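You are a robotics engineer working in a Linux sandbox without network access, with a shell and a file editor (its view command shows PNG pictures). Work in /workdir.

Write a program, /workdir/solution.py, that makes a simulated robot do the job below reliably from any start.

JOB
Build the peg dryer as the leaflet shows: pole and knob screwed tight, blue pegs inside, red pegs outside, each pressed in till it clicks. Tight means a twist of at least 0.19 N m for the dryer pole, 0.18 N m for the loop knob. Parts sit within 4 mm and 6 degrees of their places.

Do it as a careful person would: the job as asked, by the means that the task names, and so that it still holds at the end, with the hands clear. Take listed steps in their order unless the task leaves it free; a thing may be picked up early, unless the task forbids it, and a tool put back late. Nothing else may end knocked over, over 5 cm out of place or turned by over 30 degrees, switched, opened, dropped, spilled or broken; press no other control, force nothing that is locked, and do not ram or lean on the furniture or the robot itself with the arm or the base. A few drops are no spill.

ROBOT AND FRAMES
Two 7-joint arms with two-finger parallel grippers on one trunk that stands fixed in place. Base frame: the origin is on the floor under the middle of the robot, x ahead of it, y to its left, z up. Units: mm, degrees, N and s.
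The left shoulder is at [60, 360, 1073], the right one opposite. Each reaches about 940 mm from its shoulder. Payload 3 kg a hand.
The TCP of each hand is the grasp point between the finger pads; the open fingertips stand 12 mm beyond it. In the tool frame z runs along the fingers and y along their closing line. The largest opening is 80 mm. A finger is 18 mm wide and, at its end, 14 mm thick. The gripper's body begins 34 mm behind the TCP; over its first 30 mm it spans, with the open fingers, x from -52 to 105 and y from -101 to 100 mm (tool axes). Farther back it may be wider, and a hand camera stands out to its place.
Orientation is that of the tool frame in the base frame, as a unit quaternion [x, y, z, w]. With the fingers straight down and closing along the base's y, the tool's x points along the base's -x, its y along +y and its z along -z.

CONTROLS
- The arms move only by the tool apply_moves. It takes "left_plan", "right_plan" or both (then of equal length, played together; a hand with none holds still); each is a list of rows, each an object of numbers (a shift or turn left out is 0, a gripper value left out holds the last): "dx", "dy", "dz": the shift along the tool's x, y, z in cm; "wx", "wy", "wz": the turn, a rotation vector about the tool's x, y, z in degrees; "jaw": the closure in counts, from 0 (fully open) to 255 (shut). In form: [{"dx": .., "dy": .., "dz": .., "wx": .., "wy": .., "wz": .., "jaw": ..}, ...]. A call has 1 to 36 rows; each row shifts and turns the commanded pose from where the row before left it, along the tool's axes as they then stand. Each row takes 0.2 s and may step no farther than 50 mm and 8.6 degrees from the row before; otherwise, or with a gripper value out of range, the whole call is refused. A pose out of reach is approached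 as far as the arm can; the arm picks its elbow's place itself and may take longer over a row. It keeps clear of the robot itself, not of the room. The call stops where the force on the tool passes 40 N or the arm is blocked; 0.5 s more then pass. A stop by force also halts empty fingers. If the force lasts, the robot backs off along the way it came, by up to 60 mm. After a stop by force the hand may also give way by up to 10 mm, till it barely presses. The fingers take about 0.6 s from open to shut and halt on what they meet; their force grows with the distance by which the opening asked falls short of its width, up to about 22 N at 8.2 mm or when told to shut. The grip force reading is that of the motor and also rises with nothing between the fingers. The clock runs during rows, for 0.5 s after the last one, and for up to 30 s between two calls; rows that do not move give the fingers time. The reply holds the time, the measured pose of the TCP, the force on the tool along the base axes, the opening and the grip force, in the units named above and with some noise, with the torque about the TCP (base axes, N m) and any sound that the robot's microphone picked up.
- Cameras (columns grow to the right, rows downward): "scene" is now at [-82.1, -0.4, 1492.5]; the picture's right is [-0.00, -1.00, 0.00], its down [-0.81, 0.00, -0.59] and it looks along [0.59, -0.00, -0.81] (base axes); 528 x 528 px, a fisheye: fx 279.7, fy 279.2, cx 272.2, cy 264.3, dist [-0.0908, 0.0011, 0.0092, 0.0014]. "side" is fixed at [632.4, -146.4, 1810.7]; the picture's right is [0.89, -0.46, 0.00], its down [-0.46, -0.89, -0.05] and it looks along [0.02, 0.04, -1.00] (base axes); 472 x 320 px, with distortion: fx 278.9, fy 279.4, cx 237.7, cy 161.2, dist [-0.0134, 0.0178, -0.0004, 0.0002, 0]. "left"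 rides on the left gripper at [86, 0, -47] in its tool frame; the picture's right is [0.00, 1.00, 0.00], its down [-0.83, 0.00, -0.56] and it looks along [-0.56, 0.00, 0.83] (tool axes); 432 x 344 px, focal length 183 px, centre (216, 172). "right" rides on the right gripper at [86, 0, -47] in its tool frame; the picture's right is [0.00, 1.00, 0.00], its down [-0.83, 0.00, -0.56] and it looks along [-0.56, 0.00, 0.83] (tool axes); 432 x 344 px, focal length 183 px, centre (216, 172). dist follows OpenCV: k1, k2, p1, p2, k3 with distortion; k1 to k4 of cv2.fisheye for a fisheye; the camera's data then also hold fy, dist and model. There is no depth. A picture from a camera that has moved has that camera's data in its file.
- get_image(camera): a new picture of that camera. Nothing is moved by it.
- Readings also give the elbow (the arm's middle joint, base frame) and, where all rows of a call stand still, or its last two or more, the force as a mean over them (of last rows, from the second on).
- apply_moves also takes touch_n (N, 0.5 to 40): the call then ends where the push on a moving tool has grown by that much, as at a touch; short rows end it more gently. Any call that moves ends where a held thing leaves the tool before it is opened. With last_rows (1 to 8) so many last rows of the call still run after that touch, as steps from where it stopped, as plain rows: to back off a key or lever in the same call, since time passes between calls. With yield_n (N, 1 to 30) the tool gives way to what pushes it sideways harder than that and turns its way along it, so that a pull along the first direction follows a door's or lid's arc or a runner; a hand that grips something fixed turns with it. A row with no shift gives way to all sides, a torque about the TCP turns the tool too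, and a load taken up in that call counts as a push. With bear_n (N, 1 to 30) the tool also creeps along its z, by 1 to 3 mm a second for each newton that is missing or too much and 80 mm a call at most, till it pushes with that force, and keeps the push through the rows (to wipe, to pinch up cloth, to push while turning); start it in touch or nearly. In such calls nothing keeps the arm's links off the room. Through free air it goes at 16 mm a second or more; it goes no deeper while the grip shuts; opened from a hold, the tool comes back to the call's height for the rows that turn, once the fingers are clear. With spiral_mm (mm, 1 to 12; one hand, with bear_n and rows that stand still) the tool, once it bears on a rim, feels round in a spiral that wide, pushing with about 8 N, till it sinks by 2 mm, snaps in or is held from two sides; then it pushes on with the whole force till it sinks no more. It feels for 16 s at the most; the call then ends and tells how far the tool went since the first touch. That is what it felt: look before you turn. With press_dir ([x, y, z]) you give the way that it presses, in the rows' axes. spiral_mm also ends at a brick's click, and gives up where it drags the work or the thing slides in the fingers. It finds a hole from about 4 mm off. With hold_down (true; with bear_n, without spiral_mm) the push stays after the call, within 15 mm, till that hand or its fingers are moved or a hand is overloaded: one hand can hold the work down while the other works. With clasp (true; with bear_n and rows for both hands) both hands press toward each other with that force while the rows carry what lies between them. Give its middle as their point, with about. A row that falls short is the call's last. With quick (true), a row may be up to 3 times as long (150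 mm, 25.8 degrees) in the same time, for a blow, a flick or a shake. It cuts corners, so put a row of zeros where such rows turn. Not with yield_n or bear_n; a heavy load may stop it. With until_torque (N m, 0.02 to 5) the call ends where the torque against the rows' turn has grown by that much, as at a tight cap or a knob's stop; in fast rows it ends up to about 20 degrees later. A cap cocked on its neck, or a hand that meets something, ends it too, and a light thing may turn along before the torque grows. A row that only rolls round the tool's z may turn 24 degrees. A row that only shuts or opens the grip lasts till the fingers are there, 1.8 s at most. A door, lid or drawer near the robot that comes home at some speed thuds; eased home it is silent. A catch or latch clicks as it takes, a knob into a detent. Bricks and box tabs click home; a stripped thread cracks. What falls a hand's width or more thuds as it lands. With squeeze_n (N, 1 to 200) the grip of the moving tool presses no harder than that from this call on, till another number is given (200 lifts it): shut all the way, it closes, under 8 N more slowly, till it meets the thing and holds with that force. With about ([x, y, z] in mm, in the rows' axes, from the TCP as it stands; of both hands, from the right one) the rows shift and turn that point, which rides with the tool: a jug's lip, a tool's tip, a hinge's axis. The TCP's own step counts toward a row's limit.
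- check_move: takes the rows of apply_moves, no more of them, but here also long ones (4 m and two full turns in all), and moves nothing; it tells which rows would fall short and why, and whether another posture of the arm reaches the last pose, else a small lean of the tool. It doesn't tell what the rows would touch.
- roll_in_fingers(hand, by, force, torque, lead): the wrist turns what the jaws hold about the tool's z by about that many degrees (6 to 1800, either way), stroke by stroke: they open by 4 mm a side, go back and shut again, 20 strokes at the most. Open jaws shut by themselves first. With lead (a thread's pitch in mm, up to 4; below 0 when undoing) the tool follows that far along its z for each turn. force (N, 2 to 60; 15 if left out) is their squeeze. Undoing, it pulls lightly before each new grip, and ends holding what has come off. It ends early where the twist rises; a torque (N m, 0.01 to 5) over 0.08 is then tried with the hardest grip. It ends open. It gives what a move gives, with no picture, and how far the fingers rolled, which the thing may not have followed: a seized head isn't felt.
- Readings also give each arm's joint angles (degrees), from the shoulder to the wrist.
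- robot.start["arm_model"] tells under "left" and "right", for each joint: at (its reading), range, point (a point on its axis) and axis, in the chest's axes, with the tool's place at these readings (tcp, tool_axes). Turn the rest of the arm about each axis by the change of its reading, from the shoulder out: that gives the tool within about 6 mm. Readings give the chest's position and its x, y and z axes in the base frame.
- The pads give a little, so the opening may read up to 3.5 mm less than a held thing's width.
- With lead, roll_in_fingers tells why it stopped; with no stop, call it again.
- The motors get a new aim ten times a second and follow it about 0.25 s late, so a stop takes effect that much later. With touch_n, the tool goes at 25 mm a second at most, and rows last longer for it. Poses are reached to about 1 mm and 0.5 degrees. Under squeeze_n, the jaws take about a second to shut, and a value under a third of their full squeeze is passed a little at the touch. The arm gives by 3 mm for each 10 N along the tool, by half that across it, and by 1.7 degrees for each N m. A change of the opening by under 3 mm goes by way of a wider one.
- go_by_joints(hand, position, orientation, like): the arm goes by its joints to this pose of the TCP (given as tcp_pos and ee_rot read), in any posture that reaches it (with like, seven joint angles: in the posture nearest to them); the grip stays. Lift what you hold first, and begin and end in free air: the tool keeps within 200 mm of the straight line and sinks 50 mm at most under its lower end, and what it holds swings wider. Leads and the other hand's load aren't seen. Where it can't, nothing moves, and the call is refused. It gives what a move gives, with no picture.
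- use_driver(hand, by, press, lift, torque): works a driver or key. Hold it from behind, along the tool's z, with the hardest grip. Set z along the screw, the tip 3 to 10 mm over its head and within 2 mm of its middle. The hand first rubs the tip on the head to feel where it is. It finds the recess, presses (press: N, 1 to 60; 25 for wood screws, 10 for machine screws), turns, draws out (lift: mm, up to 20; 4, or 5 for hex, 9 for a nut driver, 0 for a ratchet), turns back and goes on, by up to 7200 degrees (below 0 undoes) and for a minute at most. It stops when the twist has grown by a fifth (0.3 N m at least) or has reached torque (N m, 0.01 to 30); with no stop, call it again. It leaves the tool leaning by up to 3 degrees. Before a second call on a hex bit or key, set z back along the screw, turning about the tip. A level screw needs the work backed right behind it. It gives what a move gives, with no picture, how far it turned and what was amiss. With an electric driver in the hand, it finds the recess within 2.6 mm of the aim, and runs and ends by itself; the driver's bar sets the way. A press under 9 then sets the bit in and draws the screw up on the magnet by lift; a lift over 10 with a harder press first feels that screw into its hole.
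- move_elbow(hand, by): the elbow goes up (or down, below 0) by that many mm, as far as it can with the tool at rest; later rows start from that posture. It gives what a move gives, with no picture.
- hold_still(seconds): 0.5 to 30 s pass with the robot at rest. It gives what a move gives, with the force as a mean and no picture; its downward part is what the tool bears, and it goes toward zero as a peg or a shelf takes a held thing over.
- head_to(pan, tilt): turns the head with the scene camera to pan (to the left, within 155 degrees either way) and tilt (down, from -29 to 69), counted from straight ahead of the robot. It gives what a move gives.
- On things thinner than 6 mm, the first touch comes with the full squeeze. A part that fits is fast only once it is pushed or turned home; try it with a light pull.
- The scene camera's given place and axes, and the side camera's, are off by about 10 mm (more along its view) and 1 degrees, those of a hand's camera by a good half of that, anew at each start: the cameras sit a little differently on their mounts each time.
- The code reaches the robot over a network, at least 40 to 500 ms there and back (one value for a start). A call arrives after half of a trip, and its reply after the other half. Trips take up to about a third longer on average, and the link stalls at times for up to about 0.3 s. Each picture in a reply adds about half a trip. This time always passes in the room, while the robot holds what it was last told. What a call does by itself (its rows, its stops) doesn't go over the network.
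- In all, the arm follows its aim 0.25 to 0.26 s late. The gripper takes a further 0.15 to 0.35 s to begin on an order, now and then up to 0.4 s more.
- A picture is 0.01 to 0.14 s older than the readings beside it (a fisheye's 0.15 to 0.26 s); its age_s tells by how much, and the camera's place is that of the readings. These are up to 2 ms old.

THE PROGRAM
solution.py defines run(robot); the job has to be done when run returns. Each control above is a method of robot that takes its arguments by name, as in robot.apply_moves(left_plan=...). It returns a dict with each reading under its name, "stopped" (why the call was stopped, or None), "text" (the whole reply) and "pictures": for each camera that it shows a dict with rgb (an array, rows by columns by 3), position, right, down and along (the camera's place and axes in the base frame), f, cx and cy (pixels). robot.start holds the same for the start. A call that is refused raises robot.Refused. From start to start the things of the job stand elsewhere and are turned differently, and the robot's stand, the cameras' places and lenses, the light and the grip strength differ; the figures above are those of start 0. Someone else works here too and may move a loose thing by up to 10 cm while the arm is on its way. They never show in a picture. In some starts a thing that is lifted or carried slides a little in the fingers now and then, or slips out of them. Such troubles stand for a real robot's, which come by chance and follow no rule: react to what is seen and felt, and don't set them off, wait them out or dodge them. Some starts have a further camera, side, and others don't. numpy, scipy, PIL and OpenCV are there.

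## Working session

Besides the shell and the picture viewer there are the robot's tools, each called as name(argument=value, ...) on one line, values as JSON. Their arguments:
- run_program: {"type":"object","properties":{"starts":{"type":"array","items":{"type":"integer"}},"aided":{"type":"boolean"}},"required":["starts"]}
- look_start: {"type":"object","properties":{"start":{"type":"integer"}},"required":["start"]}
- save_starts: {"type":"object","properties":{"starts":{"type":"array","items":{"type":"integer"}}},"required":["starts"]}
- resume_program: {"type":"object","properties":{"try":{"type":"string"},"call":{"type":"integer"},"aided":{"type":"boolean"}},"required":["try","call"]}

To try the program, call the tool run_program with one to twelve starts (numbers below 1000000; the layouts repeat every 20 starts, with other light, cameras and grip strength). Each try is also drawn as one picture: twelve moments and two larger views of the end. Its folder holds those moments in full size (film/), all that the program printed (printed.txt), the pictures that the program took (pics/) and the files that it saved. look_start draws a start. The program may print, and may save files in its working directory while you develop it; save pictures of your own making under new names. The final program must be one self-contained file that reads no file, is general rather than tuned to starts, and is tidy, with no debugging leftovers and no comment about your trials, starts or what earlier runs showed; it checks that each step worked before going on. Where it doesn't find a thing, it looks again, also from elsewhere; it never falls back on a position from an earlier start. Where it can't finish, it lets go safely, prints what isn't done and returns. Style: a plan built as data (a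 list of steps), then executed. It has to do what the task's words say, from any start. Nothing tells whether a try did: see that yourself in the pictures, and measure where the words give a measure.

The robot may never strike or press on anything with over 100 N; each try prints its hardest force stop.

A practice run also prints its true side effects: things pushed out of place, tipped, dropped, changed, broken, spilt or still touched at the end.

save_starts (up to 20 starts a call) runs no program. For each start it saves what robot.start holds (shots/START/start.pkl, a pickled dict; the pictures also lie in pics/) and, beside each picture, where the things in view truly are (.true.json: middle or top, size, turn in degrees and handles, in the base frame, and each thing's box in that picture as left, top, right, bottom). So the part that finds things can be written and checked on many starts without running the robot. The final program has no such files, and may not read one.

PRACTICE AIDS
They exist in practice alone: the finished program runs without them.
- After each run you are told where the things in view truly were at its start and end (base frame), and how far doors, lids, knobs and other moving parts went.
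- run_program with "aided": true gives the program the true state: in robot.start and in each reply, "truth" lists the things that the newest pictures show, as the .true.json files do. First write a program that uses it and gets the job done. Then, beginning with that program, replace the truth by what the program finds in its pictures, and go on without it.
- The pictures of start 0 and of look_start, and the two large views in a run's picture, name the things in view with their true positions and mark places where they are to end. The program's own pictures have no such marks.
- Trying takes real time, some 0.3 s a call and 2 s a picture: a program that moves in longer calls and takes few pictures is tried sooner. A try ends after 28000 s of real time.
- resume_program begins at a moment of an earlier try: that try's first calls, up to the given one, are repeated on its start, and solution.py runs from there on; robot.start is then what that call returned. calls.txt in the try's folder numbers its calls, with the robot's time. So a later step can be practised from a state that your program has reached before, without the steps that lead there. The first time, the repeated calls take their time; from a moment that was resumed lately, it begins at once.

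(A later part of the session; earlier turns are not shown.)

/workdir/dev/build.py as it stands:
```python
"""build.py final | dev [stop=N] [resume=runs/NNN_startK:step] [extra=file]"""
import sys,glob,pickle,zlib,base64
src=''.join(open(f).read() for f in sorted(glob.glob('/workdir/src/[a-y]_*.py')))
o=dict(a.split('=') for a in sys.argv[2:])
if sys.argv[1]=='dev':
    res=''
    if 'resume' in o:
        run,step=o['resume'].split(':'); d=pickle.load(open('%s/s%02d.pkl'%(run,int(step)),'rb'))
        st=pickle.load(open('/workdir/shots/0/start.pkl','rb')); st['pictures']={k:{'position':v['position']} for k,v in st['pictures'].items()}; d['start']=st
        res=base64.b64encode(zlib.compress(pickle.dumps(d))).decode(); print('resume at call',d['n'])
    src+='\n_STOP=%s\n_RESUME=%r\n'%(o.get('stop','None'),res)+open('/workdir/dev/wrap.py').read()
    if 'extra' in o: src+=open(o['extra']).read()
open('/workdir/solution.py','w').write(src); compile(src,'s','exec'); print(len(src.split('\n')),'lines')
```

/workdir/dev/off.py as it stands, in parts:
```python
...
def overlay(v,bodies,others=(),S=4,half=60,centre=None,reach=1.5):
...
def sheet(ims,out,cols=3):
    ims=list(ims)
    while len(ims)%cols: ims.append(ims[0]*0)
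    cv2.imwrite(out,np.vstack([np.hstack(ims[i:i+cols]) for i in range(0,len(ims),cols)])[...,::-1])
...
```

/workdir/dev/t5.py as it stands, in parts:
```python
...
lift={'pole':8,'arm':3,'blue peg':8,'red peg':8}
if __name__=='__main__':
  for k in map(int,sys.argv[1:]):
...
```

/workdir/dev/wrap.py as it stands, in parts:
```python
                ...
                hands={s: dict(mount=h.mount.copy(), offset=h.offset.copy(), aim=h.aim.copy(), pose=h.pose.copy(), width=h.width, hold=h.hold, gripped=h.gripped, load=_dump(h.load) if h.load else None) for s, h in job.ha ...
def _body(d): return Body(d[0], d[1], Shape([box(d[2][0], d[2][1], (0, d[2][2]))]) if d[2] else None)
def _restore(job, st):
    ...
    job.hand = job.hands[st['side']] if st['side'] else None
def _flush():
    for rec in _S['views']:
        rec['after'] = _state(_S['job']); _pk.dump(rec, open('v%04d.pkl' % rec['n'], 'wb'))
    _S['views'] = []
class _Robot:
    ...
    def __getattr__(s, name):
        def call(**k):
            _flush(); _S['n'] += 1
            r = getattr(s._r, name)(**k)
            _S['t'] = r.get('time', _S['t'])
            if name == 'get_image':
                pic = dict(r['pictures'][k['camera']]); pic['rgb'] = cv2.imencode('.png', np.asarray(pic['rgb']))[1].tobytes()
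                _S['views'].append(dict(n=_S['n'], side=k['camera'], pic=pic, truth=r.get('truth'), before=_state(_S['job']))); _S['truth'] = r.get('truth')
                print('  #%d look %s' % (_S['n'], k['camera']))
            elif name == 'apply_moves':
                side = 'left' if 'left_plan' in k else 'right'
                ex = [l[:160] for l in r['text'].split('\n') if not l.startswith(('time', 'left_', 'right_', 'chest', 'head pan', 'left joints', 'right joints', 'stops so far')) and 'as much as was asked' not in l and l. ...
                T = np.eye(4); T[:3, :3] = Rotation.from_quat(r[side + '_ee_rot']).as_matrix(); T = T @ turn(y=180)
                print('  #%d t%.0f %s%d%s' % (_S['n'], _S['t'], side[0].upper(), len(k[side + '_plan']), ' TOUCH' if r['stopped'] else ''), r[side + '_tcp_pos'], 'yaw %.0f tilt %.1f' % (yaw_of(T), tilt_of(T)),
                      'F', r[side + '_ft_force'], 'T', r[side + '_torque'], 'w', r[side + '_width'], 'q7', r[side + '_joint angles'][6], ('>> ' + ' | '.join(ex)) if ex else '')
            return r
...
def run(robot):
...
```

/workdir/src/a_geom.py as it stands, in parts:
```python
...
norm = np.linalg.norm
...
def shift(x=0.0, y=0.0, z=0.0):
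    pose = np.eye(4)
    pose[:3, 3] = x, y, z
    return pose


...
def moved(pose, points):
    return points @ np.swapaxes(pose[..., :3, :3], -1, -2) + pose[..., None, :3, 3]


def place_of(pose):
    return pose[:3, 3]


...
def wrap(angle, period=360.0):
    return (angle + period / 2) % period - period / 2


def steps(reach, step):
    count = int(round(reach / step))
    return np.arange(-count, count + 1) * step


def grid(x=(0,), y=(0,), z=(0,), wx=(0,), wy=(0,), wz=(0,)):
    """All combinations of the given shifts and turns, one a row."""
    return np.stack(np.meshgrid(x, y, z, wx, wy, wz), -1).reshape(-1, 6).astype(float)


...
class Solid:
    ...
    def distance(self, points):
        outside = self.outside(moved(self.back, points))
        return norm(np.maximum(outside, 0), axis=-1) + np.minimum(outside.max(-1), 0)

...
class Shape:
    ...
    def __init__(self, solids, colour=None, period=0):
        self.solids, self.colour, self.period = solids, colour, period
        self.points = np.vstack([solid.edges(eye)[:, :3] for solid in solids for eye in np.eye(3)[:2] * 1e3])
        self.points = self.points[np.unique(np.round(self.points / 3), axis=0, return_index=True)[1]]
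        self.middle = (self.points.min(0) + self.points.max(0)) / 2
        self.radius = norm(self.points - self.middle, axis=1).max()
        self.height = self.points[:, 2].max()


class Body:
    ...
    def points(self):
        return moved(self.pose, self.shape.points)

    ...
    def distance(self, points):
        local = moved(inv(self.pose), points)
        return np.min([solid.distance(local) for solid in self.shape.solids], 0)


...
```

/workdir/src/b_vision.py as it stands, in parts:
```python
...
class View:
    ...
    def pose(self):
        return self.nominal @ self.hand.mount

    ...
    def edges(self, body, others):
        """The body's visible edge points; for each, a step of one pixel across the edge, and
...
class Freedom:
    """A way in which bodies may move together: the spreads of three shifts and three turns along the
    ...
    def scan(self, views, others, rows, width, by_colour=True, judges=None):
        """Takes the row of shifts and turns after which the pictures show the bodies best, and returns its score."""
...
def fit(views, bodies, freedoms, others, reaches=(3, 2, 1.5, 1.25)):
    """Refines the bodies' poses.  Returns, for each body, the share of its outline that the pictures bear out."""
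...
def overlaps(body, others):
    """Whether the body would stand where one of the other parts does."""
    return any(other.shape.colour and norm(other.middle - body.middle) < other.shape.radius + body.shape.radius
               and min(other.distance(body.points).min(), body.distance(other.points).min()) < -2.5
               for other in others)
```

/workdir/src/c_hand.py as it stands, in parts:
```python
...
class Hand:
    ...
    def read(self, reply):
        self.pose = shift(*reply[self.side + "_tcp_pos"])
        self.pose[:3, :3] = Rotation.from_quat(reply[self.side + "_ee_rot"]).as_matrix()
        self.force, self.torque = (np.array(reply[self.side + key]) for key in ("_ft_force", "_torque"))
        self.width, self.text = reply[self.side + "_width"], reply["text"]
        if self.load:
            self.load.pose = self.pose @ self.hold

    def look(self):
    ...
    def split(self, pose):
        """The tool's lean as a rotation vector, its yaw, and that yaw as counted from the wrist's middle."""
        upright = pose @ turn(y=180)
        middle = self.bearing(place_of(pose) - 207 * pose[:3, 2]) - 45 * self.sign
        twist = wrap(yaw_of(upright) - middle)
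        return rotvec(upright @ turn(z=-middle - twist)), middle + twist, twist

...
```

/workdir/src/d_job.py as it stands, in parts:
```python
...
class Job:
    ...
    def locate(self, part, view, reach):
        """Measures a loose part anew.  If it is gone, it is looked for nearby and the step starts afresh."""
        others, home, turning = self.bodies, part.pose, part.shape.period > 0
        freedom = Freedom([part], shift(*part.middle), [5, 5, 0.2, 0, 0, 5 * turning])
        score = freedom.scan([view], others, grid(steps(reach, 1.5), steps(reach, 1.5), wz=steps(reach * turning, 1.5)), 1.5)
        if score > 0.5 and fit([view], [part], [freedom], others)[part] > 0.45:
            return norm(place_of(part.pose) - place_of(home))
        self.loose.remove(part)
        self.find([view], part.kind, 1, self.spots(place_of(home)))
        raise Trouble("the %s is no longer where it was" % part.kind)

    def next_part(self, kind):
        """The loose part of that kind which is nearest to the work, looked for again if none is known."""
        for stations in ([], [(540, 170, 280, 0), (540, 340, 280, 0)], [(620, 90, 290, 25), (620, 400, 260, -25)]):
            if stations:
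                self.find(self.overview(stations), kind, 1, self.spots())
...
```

```bash
cd /workdir && cut -c1-220 runs/017_start6/printed.txt | head -90; ls -la --time-style=full-iso runs/017_start6/*.pkl runs/017_start1/*.pkl | awk '{print $7,$9}' | head -60 | tail -45
```

```text
  #1 t3 L8 [470.1, 400.2, 1049.8] yaw 0 tilt 0.0 F [-0.3, -0.7, -0.9] T [0.03, 0.01, 0.01] w 80.0 q7 -1.9 
  #2 t5 R5 [469.2, -400.6, 1049.7] yaw -0 tilt 0.2 F [0.1, 0.5, 0.3] T [-0.01, 0.01, 0.05] w 79.9 q7 -4.7 
== STEP 0 find the parts on the left (call 2, t 5, cpu 0)
  #3 t8 L9 [539.8, 170.7, 1030.8] yaw -0 tilt 7.8 F [0.0, -0.6, -0.5] T [0.04, -0.01, 0.0] w 80.0 q7 24.0 
  #4 look left
  #5 t11 L7 [540.9, 339.2, 1029.8] yaw -0 tilt 7.7 F [-0.1, -0.2, 0.3] T [0.01, 0.0, -0.04] w 80.0 q7 3.7 
  #6 look left
    search hub 1.3s ['0.99@631,146', '0.99@631,146', '0.98@631,145', '0.98@631,145', '0.98@631,145', '0.98@631,145', '0.97@631,145', '0.97@631,145', '0.58@631,146']
    search disc 0.2s ['1.00@630,238', '1.00@630,238', '1.00@630,238', '1.00@630,238']
    search arm 7.0s ['0.98@716,258', '0.97@717,258', '0.92@768,258', '0.92@768,258', '0.89@817,258', '0.84@870,258', '0.84@870,258', '0.84@870,258', '0.65@716,277']
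    search knob 5.3s ['0.95@630,326', '0.94@631,327', '0.94@632,327', '0.94@631,326', '0.93@631,327', '0.93@630,325', '0.93@630,325', '0.92@631,326', '0.92@631,326']
  #7 t28 L11 [628.6, 188.6, 850.1] yaw 63 tilt 0.3 F [0.0, -1.3, 0.6] T [0.03, 0.03, 0.0] w 80.0 q7 80.1 
  #8 look left
  #9 t32 L13 [589.6, 256.2, 851.2] yaw -16 tilt 25.1 F [0.0, -0.4, 0.3] T [0.03, -0.01, -0.01] w 80.0 q7 11.8 
  #10 look left
  #11 t35 L9 [639.4, 137.7, 865.6] yaw -16 tilt 22.0 F [0.0, 0.4, -0.2] T [-0.03, 0.03, -0.05] w 80.0 q7 11.0 
  #12 look left
  #13 t39 L14 [633.9, 210.4, 840.8] yaw -101 tilt 14.9 F [-0.2, 0.1, 0.2] T [-0.02, 0.03, 0.02] w 80.0 q7 -83.0 
  #14 look left
  #15 t41 L5 [708.1, 220.7, 909.3] yaw -101 tilt 0.1 F [0.6, -0.6, 0.1] T [0.0, -0.01, -0.02] w 80.0 q7 -74.8 
  #16 look left
  #17 t45 L14 [634.7, 191.1, 851.2] yaw 169 tilt 0.3 F [1.4, 0.4, -0.1] T [0.01, -0.01, 0.01] w 80.0 q7 -148.2 
  #18 look left
    mount 4.4s [ 0.75  2.55 -9.72  0.15  0.19  0.09] rise -1.43 offset [-0.05 -0.95  0.16] 8 {'hub': 0.91, 'disc': 0.87, 'arm': 0.94, 'knob': 0.87} 
       hub [630.12 145.19 748.51   0.04] (est-true [ 0.1  0.2 -0.5] tilt 0) 
       disc [630.06 240.41 748.44   0.  ] (est-true [ 0.1  0.4 -0. ] tilt 0) 
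       arm [717.18 315.19 751.67 -90.03] (est-true [0.1 0.2 0.2] tilt 0) 
       arm [717.18 315.2  751.67 -90.03] (est-true [0.2 0.2 0.2] tilt 0) 
       arm [769.23 315.19 751.58 -90.05] (est-true [0.2 0.2 0.1] tilt 0) 
       arm [769.24 315.19 751.58 -90.05] (est-true [0.2 0.2 0.1] tilt 0) 
       knob [630.19 330.11 748.55  90.03] (est-true [ 0.2  0.1 -0. ] tilt 0)
done: find the parts on the left
== STEP 1 find the parts on the right (call 18, t 45, cpu 20)
  #19 t56 L27 [469.9, 400.9, 1048.2] yaw 0 tilt 0.3 F [-0.3, -0.2, -0.1] T [0.02, 0.02, 0.01] w 80.0 q7 -24.5 
  #20 t59 R9 [540.2, -169.0, 1029.5] yaw -0 tilt 8.0 F [0.2, -0.3, 0.2] T [0.0, 0.02, 0.03] w 79.9 q7 23.8 
  #21 look right
  #22 t61 R7 [540.4, -340.2, 1028.8] yaw -0 tilt 8.0 F [0.7, 0.2, -0.3] T [0.03, -0.02, -0.04] w 79.9 q7 2.4 
  #23 look right
    search foot 1.1s ['0.97@763,-15', '0.97@763,-15', '0.89@756,-18']
    search dish 0.4s ['1.00@816,-241', '1.00@816,-240', '1.00@817,-241', '1.00@816,-241']
    search blue peg 0.4s ['0.99@623,-303', '0.99@623,-348', '0.99@623,-347', '0.99@623,-303', '0.99@624,-259', '0.99@623,-260', '0.98@624,-303', '0.98@624,-303', '0.97@667,-260']
    search red peg 0.5s ['1.00@666,-346', '1.00@666,-303', '1.00@666,-302', '1.00@667,-215', '1.00@668,-215', '1.00@666,-347', '1.00@668,-214', '1.00@667,-214', '1.00@625,-214']
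    search pole 1.7s ['0.81@822,-388', '0.81@822,-388', '0.81@824,-388', '0.81@821,-388', '0.77@816,-388', '0.72@813,-386', '0.72@813,-387', '0.51@913,-400', '0.34@936,-198']
  #24 t69 R12 [643.8, -304.1, 907.2] yaw -75 tilt 0.3 F [0.5, -0.7, 0.8] T [-0.03, 0.03, 0.02] w 79.9 q7 81.4 
  #25 look right
  #26 t72 R13 [584.2, -263.4, 908.5] yaw 5 tilt 24.9 F [0.2, 0.0, 0.7] T [-0.02, -0.01, -0.01] w 79.9 q7 29.7 
  #27 look right
  #28 t75 R9 [673.4, -355.9, 922.3] yaw 5 tilt 21.9 F [-0.2, -0.4, 0.1] T [0.01, 0.0, -0.01] w 79.9 q7 1.0 
  #29 look right
  #30 t79 R14 [644.7, -326.8, 897.7] yaw 90 tilt 14.9 F [-0.2, -0.2, 0.6] T [0.0, -0.03, 0.02] w 79.9 q7 -91.7 
  #31 look right
  #32 t81 R5 [574.9, -351.7, 965.9] yaw 90 tilt 0.2 F [-0.9, -0.3, -0.4] T [-0.01, -0.02, -0.02] w 79.9 q7 -87.1 
  #33 look right
  #34 t85 R14 [649.4, -309.0, 906.9] yaw -180 tilt 0.1 F [0.4, -0.8, -0.5] T [0.01, -0.02, 0.02] w 79.9 q7 -158.2 
  #35 look right
    mount 8.1s [-0.19 -1.79 -7.2  -0.48 -0.53 -0.31] rise 0.35 offset [-0.09  0.71 -0.15] 8 {'foot': 0.91, 'dish': 0.82, 'blue': 0.91, 'red ': 0.89, 'pole': 0.84} 
       foot [760.74 -19.98 749.01  -0.  ] (est-true [0.7 0.  0.1] tilt 0) 
       dish [ 820.42 -245.12  748.91   -0.  ] (est-true [ 0.4 -0.1  0.1] tilt 0) 
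       blue peg [ 622.59 -307.35  756.91   -0.  ] (est-true [ 0.6 -0.3 -0.1] tilt 0) 
       blue peg [ 622.5  -352.4   756.85   -0.  ] (est-true [ 0.5 -0.4 -0.2] tilt 0) 
       blue peg [ 622.5  -352.37  756.82   -0.  ] (est-true [ 0.5 -0.4 -0.2] tilt 0) 
       blue peg [ 622.59 -307.35  756.91   -0.  ] (est-true [ 0.6 -0.4 -0.1] tilt 0) 
       red peg [ 667.62 -352.43  756.85   -0.  ] (est-true [ 0.6 -0.4 -0.1] tilt 0) 
       red peg [ 667.56 -307.44  756.95   -0.  ] (est-true [ 0.6 -0.4 -0.1] tilt 0) 
       red peg [ 667.55 -307.45  756.96   -0.  ] (est-true [ 0.6 -0.5 -0. ] tilt 0) 
       red peg [ 667.77 -217.5   756.98   -0.  ] (est-true [ 0.8 -0.5 -0. ] tilt 0) 
       pole [ 830.17 -395.28  757.     -0.  ] (est-true [ 0.2 -0.3  0.6] tilt 0)
done: find the parts on the right
== STEP 2 stand the foot within reach (call 35, t 85, cpu 35)
  #36 t96 R10 [759.7, -21.3, 835.9] yaw 180 tilt 0.1 F [0.3, -0.7, 0.1] T [0.04, 0.01, -0.02] w 47.9 q7 -141.5 
  #37 look right
    locate foot moved 0.58 score 1.00 {'foot': 0.94} [760.2  -19.93 748.84  -0.  ] (est-true [ 0.2  0.1 -0.1] tilt 0)
  #38 t100 R16 [761.1, -20.4, 776.0] yaw -180 tilt 0.1 F [-1.5, -0.4, 0.0] T [-0.02, -0.03, 0.01] w 47.9 q7 -142.0 
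  #39 look right
    locate foot moved 0.42 score 0.90 {'foot': 0.78} [759.78 -19.99 748.87  -0.  ] (est-true [-0.2  0.  -0. ] tilt 0)
  #40 t102 R1 [761.1, -20.1, 776.2] yaw -180 tilt 0.1 F [-1.0, 1.2, -0.2] T [-0.04, -0.02, -0.12] w 27.6 q7 -142.0 
  #41 t104 R6 [760.8, -20.3, 779.9] yaw -180 tilt 0.1 F [0.2, -0.9, -10.8] T [0.02, 0.02, 0.0] w 27.6 q7 -141.9 
  #42 look right
    load scan 0.84 [0. 0. 0.] {'foot': 0.98}  hold-anchor [ 0.12  0.08  0.11 -0.01 -0.36 -0.  ] (est-true [-0.6 -0.2 -0.3] tilt 0) 0.4s
  #43 t106 R5 [661.7, -31.2, 783.8] yaw -180 tilt 0.5 F [0.0, -0.3, -11.2] T [-0.02, -0.03, -0.02] w 27.6 q7 -129.7 
  #44 look right
    load scan 0.84 [ 1.   0.  -1.5] {'foot': 0.93}  hold-anchor [ 0.16  0.1   0.12 -0.   -0.37 -0.01] (est-true [-0.4 -0.3 -0.6] tilt 1) 0.4s
  #45 t108 R2 [660.9, -30.5, 779.9] yaw -180 tilt 0.5 F [0.2, 0.5, -11.0] T [0.02, -0.04, -0.03] w 27.6 q7 -129.6 
  #46 t109 R2 [660.9, -30.5, 779.8] yaw -180 tilt 0.5 F [0.1, -0.5, -10.7] T [-0.01, 0.03, -0.02] w 27.6 q7 -129.6 
  #47 t110 R2 [661.0, -30.5, 779.8] yaw -180 tilt 0.5 F [-0.7, 0.3, -10.5] T [-0.03, 0.02, -0.02] w 27.6 q7 -129.6 
  #48 t112 R3 TOUCH [661.1, -30.6, 776.1] yaw -180 tilt 0.5 F [0.8, 0.1, -9.2] T [-0.08, 0.06, -0.03] w 27.6 q7 -129.5 
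    lowered foot off [-0.05 -0.7  -0.27] in tool [-0.05  0.7 ]
  #49 t113 R1 [661.4, -30.4, 776.6] yaw -180 tilt 0.6 F [-0.2, -0.6, 0.1] T [0.01, 0.0, -0.02] w 47.8 q7 -129.6 
  #50 t115 R7 [660.2, -30.2, 836.9] yaw -180 tilt 0.6 F [0.1, -0.5, -0.7] T [-0.02, 0.0, 0.01] w 47.8 q7 -130.9 
  #51 look right
05:01:25.812561815 runs/017_start1/v0006.pkl
05:01:37.241670533 runs/017_start1/v0008.pkl
05:01:40.862333923 runs/017_start1/v0010.pkl
05:01:44.332167772 runs/017_start1/v0012.pkl
05:01:48.260879643 runs/017_start1/v0014.pkl
05:01:50.668611136 runs/017_start1/v0016.pkl
05:01:59.131925566 runs/017_start1/v0018.pkl
05:02:08.241363306 runs/017_start1/v0021.pkl
05:02:15.452013758 runs/017_start1/v0023.pkl
05:02:20.498188901 runs/017_start1/v0025.pkl
05:02:23.169786575 runs/017_start1/v0027.pkl
05:02:25.948108734 runs/017_start1/v0029.pkl
05:02:28.937163614 runs/017_start1/v0031.pkl
05:02:31.593409754 runs/017_start1/v0033.pkl
05:02:41.518639496 runs/017_start1/v0035.pkl
05:02:47.906614910 runs/017_start1/v0037.pkl
05:02:50.850940438 runs/017_start1/v0039.pkl
05:02:58.781567399 runs/017_start1/v0043.pkl
05:03:03.139961695 runs/017_start1/v0045.pkl
05:03:18.059386620 runs/017_start1/v0052.pkl
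05:01:08.157556665 runs/017_start6/s00.pkl
05:02:02.757402378 runs/017_start6/s01.pkl
05:02:48.901300950 runs/017_start6/s02.pkl
05:03:28.924025053 runs/017_start6/s03.pkl
05:01:11.708574957 runs/017_start6/v0004.pkl
05:01:29.297645081 runs/017_start6/v0006.pkl
05:01:41.645020788 runs/017_start6/v0008.pkl
05:01:45.683889752 runs/017_start6/v0010.pkl
05:01:49.199116477 runs/017_start6/v0012.pkl
05:01:52.551815354 runs/017_start6/v0014.pkl
05:01:55.176760163 runs/017_start6/v0016.pkl
05:02:03.144166927 runs/017_start6/v0018.pkl
05:02:12.856846152 runs/017_start6/v0021.pkl
05:02:19.764920698 runs/017_start6/v0023.pkl
05:02:24.854023039 runs/017_start6/v0025.pkl
05:02:27.824499642 runs/017_start6/v0027.pkl
05:02:30.939223522 runs/017_start6/v0029.pkl
05:02:35.094259517 runs/017_start6/v0031.pkl
05:02:37.744390415 runs/017_start6/v0033.pkl
05:02:49.360880795 runs/017_start6/v0035.pkl
05:02:57.530117968 runs/017_start6/v0037.pkl
05:03:01.161329539 runs/017_start6/v0039.pkl
05:03:10.439041142 runs/017_start6/v0042.pkl
05:03:15.211370289 runs/017_start6/v0044.pkl
05:03:28.924277214 runs/017_start6/v0051.pkl
```

```bash
cd /workdir && cat dev/off.py; cat dev/view.py
```

```text
"""offline helpers"""
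import sys,pickle,time,glob
src=''.join(open(f).read() for f in sorted(glob.glob('/workdir/src/[a-y]_*.py')))
exec(compile(src,'src','exec'))
np.set_printoptions(precision=2,suppress=True,linewidth=200)
class Dummy:
    def __init__(s): s.mount=np.eye(4)
def oldview(path,hand,side):
    d=pickle.load(open(path,'rb')); st=d['state']
    T=np.eye(4); u,_,vt=np.linalg.svd(np.array([d['right'],d['down'],d['along']]).T); T[:3,:3]=u@vt; T[:3,3]=d['position']
    tool=np.eye(4); tool[:3,:3]=Rotation.from_quat(st[side+'_ee_rot']).as_matrix(); tool[:3,3]=st[side+'_tcp_pos']
    v=View(hand,d,T,[Body('gripper',tool,gripper_shape(st[side+'_width']))]); v.raw=d['rgb']; v.truth=d['truth']; v.name=path.split('/')[-1]; v.tool=tool; v.width=st[side+'_width']
    return v
def overlay(v,bodies,others=(),S=4,half=60,centre=None,reach=1.5):
    ss=[s for s in (v.sight(b,list(others)+list(bodies),reach) for b in bodies) if s]
    raw=getattr(v,'raw',None); raw=v.rgb.astype(np.uint8) if raw is None else raw
    if half is None: im=raw; o=np.zeros(2)
    else:
        uv=np.vstack([v.project(moved(s.body.pose,s.points)) for s in ss]) if ss else np.array([[216,172.]])
        c=np.round((uv.max(0)+uv.min(0))/2 if centre is None else centre)
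        im=cv2.getRectSubPix(raw,(2*half+1,2*half+1),(float(c[0]),float(c[1]))); o=c-half
    im=cv2.resize(im,None,fx=S,fy=S,interpolation=cv2.INTER_CUBIC)
    for s in ss:
        uv=v.project(moved(s.body.pose,s.points)); e=misses(s)
        for q,m,w in zip((uv-o+.5)*S-.5,e,s.weights):
            cv2.circle(im,(int(round(q[0]*16)),int(round(q[1]*16))),int(16*(1.0 if S>2.5 else .6)),(0,255,0) if w>.1 and abs(m)<.5 else (255,255,0) if w>.1 else (255,0,255),-1,cv2.LINE_AA,4)
    im=np.ascontiguousarray(im[::-1,::-1]); cv2.putText(im,getattr(v,'name',''),(5,15),0,.5,(255,255,0),1)
    return im
def sheet(ims,out,cols=3):
    ims=list(ims)
    while len(ims)%cols: ims.append(ims[0]*0)
    cv2.imwrite(out,np.vstack([np.hstack(ims[i:i+cols]) for i in range(0,len(ims),cols)])[...,::-1])
def show(T): return np.r_[place_of(T),rotvec(T)]
def ring_stats(views,body,others=(),reach=1.5):
    """mean radial residual (mm) per ring/flank of a round body"""
    acc={}
    for v in views:
        s=v.sight(body,others,reach)
        if not s: continue
        P=s.points; r=np.hypot(P[:,0],P[:,1]); e=misses(s); W=moved(body.pose,P)
        er=(P*[1,1,0]/r[:,None])@body.pose[:3,:3].T
        dr=((v.project(W+er*.1)-v.project(W))*s.normals).sum(1)*10; dz=((v.project(W+body.pose[:3,2]*.1)-v.project(W))*s.normals).sum(1)*10
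        zs={z for so in body.shape.solids if hasattr(so,'z') for z in so.z}
        for p,rr,a,b,c,w in zip(P,r,dr,dz,e,s.weights):
            acc.setdefault((round(rr,1),round(p[2],1) if round(p[2],3) in zs else -1),[]).append((a,b,c,w))
    for k in sorted(acc):
        A=np.array(acc[k]); w=A[:,3].copy()
        if w.sum()<4: continue
        x=np.zeros(2)
        for _ in range(5):
            ww=w/(1+((A[:,2]+A[:,:2]@x)/.4)**2); x=-np.linalg.solve((A[:,:2].T*ww)@A[:,:2]+np.eye(2)*.05,(A[:,:2].T*ww)@A[:,2])
        print('  r %5.1f z %5.1f n %4d w %.2f  dr %5.2f dz %5.2f  mad %.2f'%(*k,len(A),w.mean(),*x,np.median(np.abs(A[:,2]+A[:,:2]@x)[w>.1])))
import sys,pickle,cv2,numpy as np
def load(p):
    if p.endswith('.pkl'): return pickle.load(open(p,'rb'))['rgb']
    return cv2.imread(p)[...,::-1]
# usage: view.py out scale cols files...
out,scale,cols=sys.argv[1],float(sys.argv[2]),int(sys.argv[3])
ims=[]
for f in sys.argv[4:]:
    im=load(f)[::-1,::-1]
    im=cv2.resize(im,None,fx=scale,fy=scale,interpolation=cv2.INTER_CUBIC)
    im=np.ascontiguousarray(im); cv2.putText(im,f.split('/')[-1],(5,15),0,0.5,(255,255,0),1)
    ims.append(im)
while len(ims)%cols: ims.append(np.zeros_like(ims[0]))
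g=np.vstack([np.hstack(ims[i:i+cols]) for i in range(0,len(ims),cols)])
cv2.imwrite(out,g[...,::-1])
```

```bash
cd /workdir && cat > dev/rep.py <<'EOF'
"""offline: rebuild job and view from a run's vNNNN.pkl"""
exec(open('/workdir/dev/off.py').read())
_w=open('/workdir/dev/wrap.py').read()
exec(_w[_w.index('def _body'):_w.index('def _flush')])
_st=pickle.load(open('/workdir/shots/0/start.pkl','rb'))
class Fake:
    start=_st
    class Refused(Exception): pass
    def get_image(s,camera): return {'pictures':{camera:s.pic}}
def rd(run): return glob.glob('/workdir/runs/'+run)[0] if '/' not in run else run
def load(run,n,when='before',job=None):
    rec=pickle.load(open('%s/v%04d.pkl'%(rd(run),n),'rb'))
    pic=dict(rec['pic']); pic['rgb']=cv2.imdecode(np.frombuffer(pic['rgb'],np.uint8),1)
    r=Fake(); r.pic=pic; j=Job(r); _restore(j,rec['before']); h=j.hands[rec['side']]; v=h.look()
    if when=='after':
        _restore(j,rec['after'])
        if h.load and len(v.riders)>1: v.riders[1].pose=v.riders[0].pose@h.hold
    if job: v.hand=job.hands[rec['side']]
    v.raw=pic['rgb']; v.name='%s:%d'%(run[:11],n); v.truth=rec['truth']
    return j,v
def looks(run): return sorted(int(f[-8:-4]) for f in glob.glob(rd(run)+'/v*.pkl'))
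def draw(run,ns,out='/tmp/o.png',cols=2,S=2,when='after',half=None,centre=None,bare=False):
    ims=[]
    for n in ns:
        j,v=load(run,n,when); bodies=[] if bare else [b for b in j.bodies if b.shape.colour]+v.riders[1:]
        ims.append(overlay(v,bodies,j.bodies,S=S,half=half,centre=centre))
    sheet(ims,out,cols)
if __name__=='__main__' and len(sys.argv)>2 and sys.argv[0].endswith('rep.py'):
    o=dict(a.split('=') for a in sys.argv[2:] if '=' in a)
    draw(sys.argv[1],[int(a) for a in sys.argv[2:] if '=' not in a],**{k:(v if k in('out','when') else eval(v)) for k,v in o.items()})
EOF
python3 dev/rep.py 017_start1 37 39 43 52 S=1.7
```

```text
(no output)
```

View /tmp/o.png

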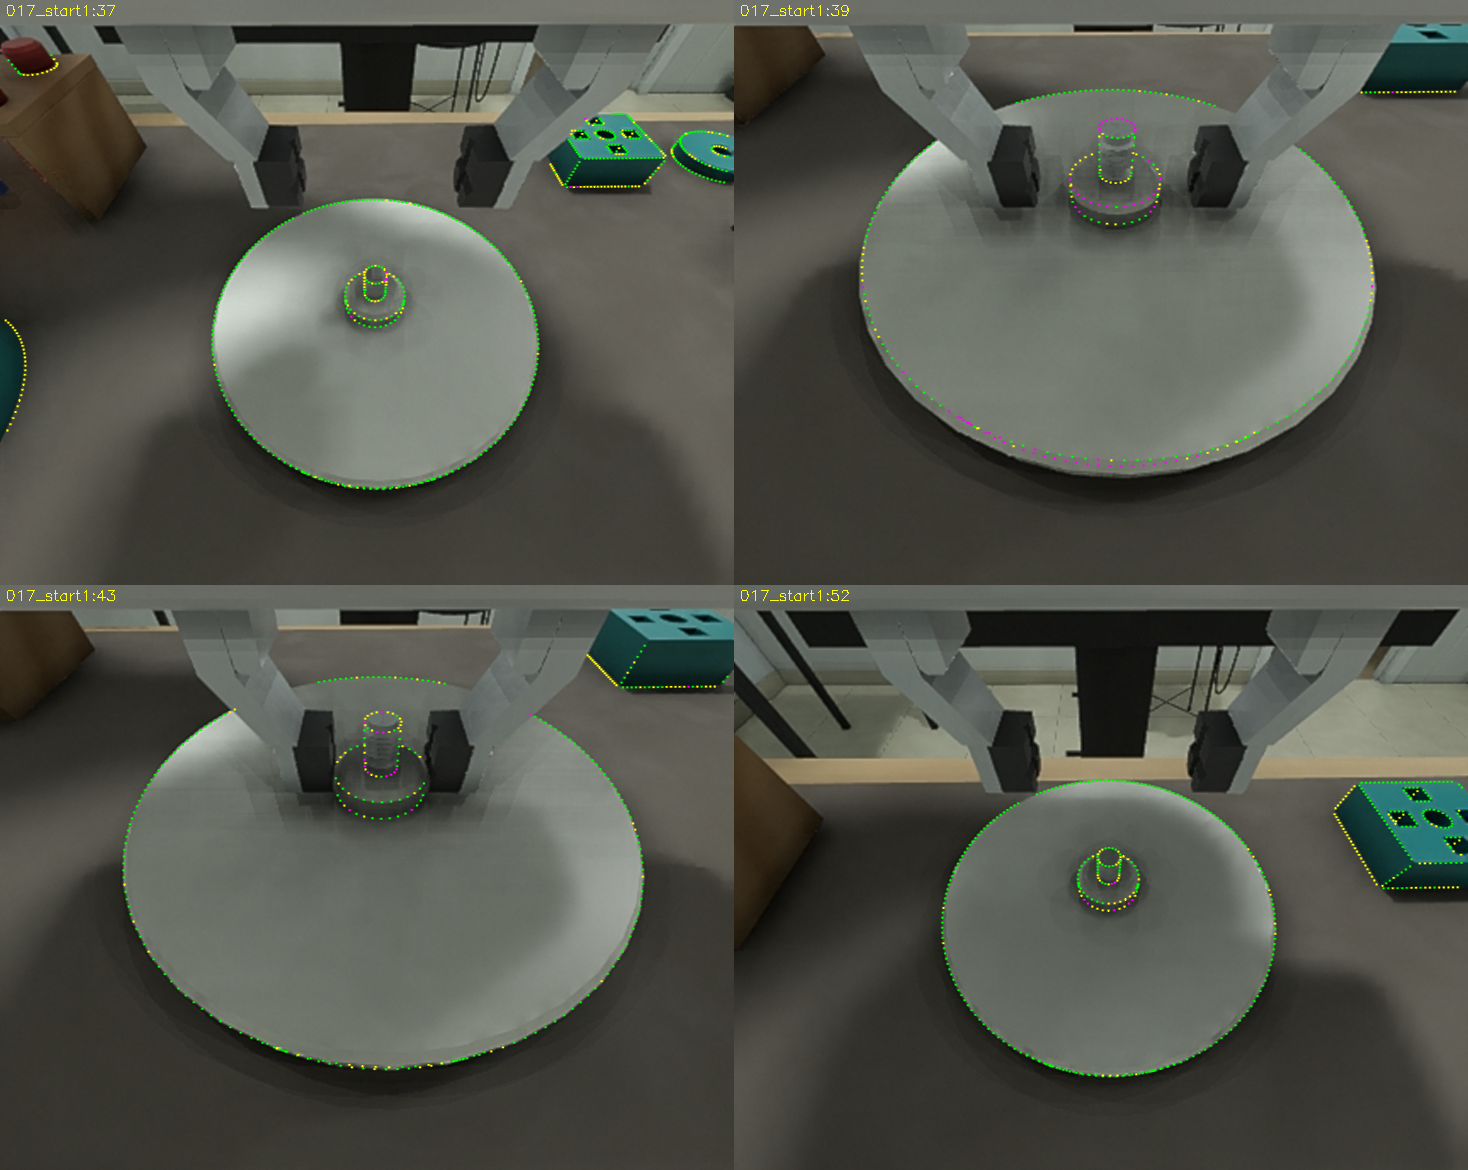

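```bash
cd /workdir && python3 - <<'EOF'
import re
def sub(f,a,b):
    s=open(f).read(); assert s.count(a)==1,(f,a,s.count(a)); open(f,'w').write(s.replace(a,b))
sub('src/a_geom.py','''        self.middle = (self.points.min(0) + self.points.max(0)) / 2
''','''        self.core = np.vstack([(rim[::3] + rim.mean(0)) / 2 for rim in (s.edges(np.full(3, 1e3))[:, :3] for s in solids)])
        self.middle = (self.points.min(0) + self.points.max(0)) / 2
''')
sub('src/b_vision.py','''               and min(other.distance(body.points).min(), body.distance(other.points).min()) < -2.5
               for other in others)''','''               and min(a.distance(moved(b.pose, b.shape.core)).min() for a, b in ((body, other), (other, body))) < -1
               for other in others)''')
sub('src/d_job.py','''        others, home, turning = self.bodies, part.pose, part.shape.period > 0
        freedom = Freedom([part], shift(*part.middle), [5, 5, 0.2, 0, 0, 5 * turning])
        score = freedom.scan([view], others, grid(steps(reach, 1.5), steps(reach, 1.5), wz=steps(reach * turning, 1.5)), 1.5)
        if score > 0.5 and fit([view], [part], [freedom], others)[part] > 0.45:
            return norm(place_of(part.pose) - place_of(home))
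''','''        others, home, turning = self.bodies, part.pose, part.shape.period > 0
        results = []
        for span, bonus in ((0, 0.05), (reach, 0)):
            part.pose = home
            freedom = Freedom([part], shift(*part.middle), [5, 5, 0.2, 0, 0, 5 * turning])
            freedom.scan([view], others, grid(steps(span, 1.5), steps(span, 1.5), wz=steps(span * turning, 1.5)), 1.5)
            support = fit([view], [part], [freedom], others)[part]
            score = freedom.scan([view], others, grid(), 1.5)
            results.append((support + score + bonus, min(support, score), part.pose))
        _, quality, part.pose = max(results, key=lambda result: result[0])
        if quality > 0.45:
            return norm(place_of(part.pose) - place_of(home))
''')
EOF
cat > dev/sub.py <<'EOF'
def sub(f,a,b):
    f='/workdir/src/'+{'a':'a_geom','b':'b_vision','c':'c_hand','d':'d_job'}[f]+'.py' if len(f)==1 else f
    s=open(f).read(); assert s.count(a)==1,(f,a,s.count(a)); open(f,'w').write(s.replace(a,b))
EOF
python3 dev/build.py dev
```

```text
1423 lines
```

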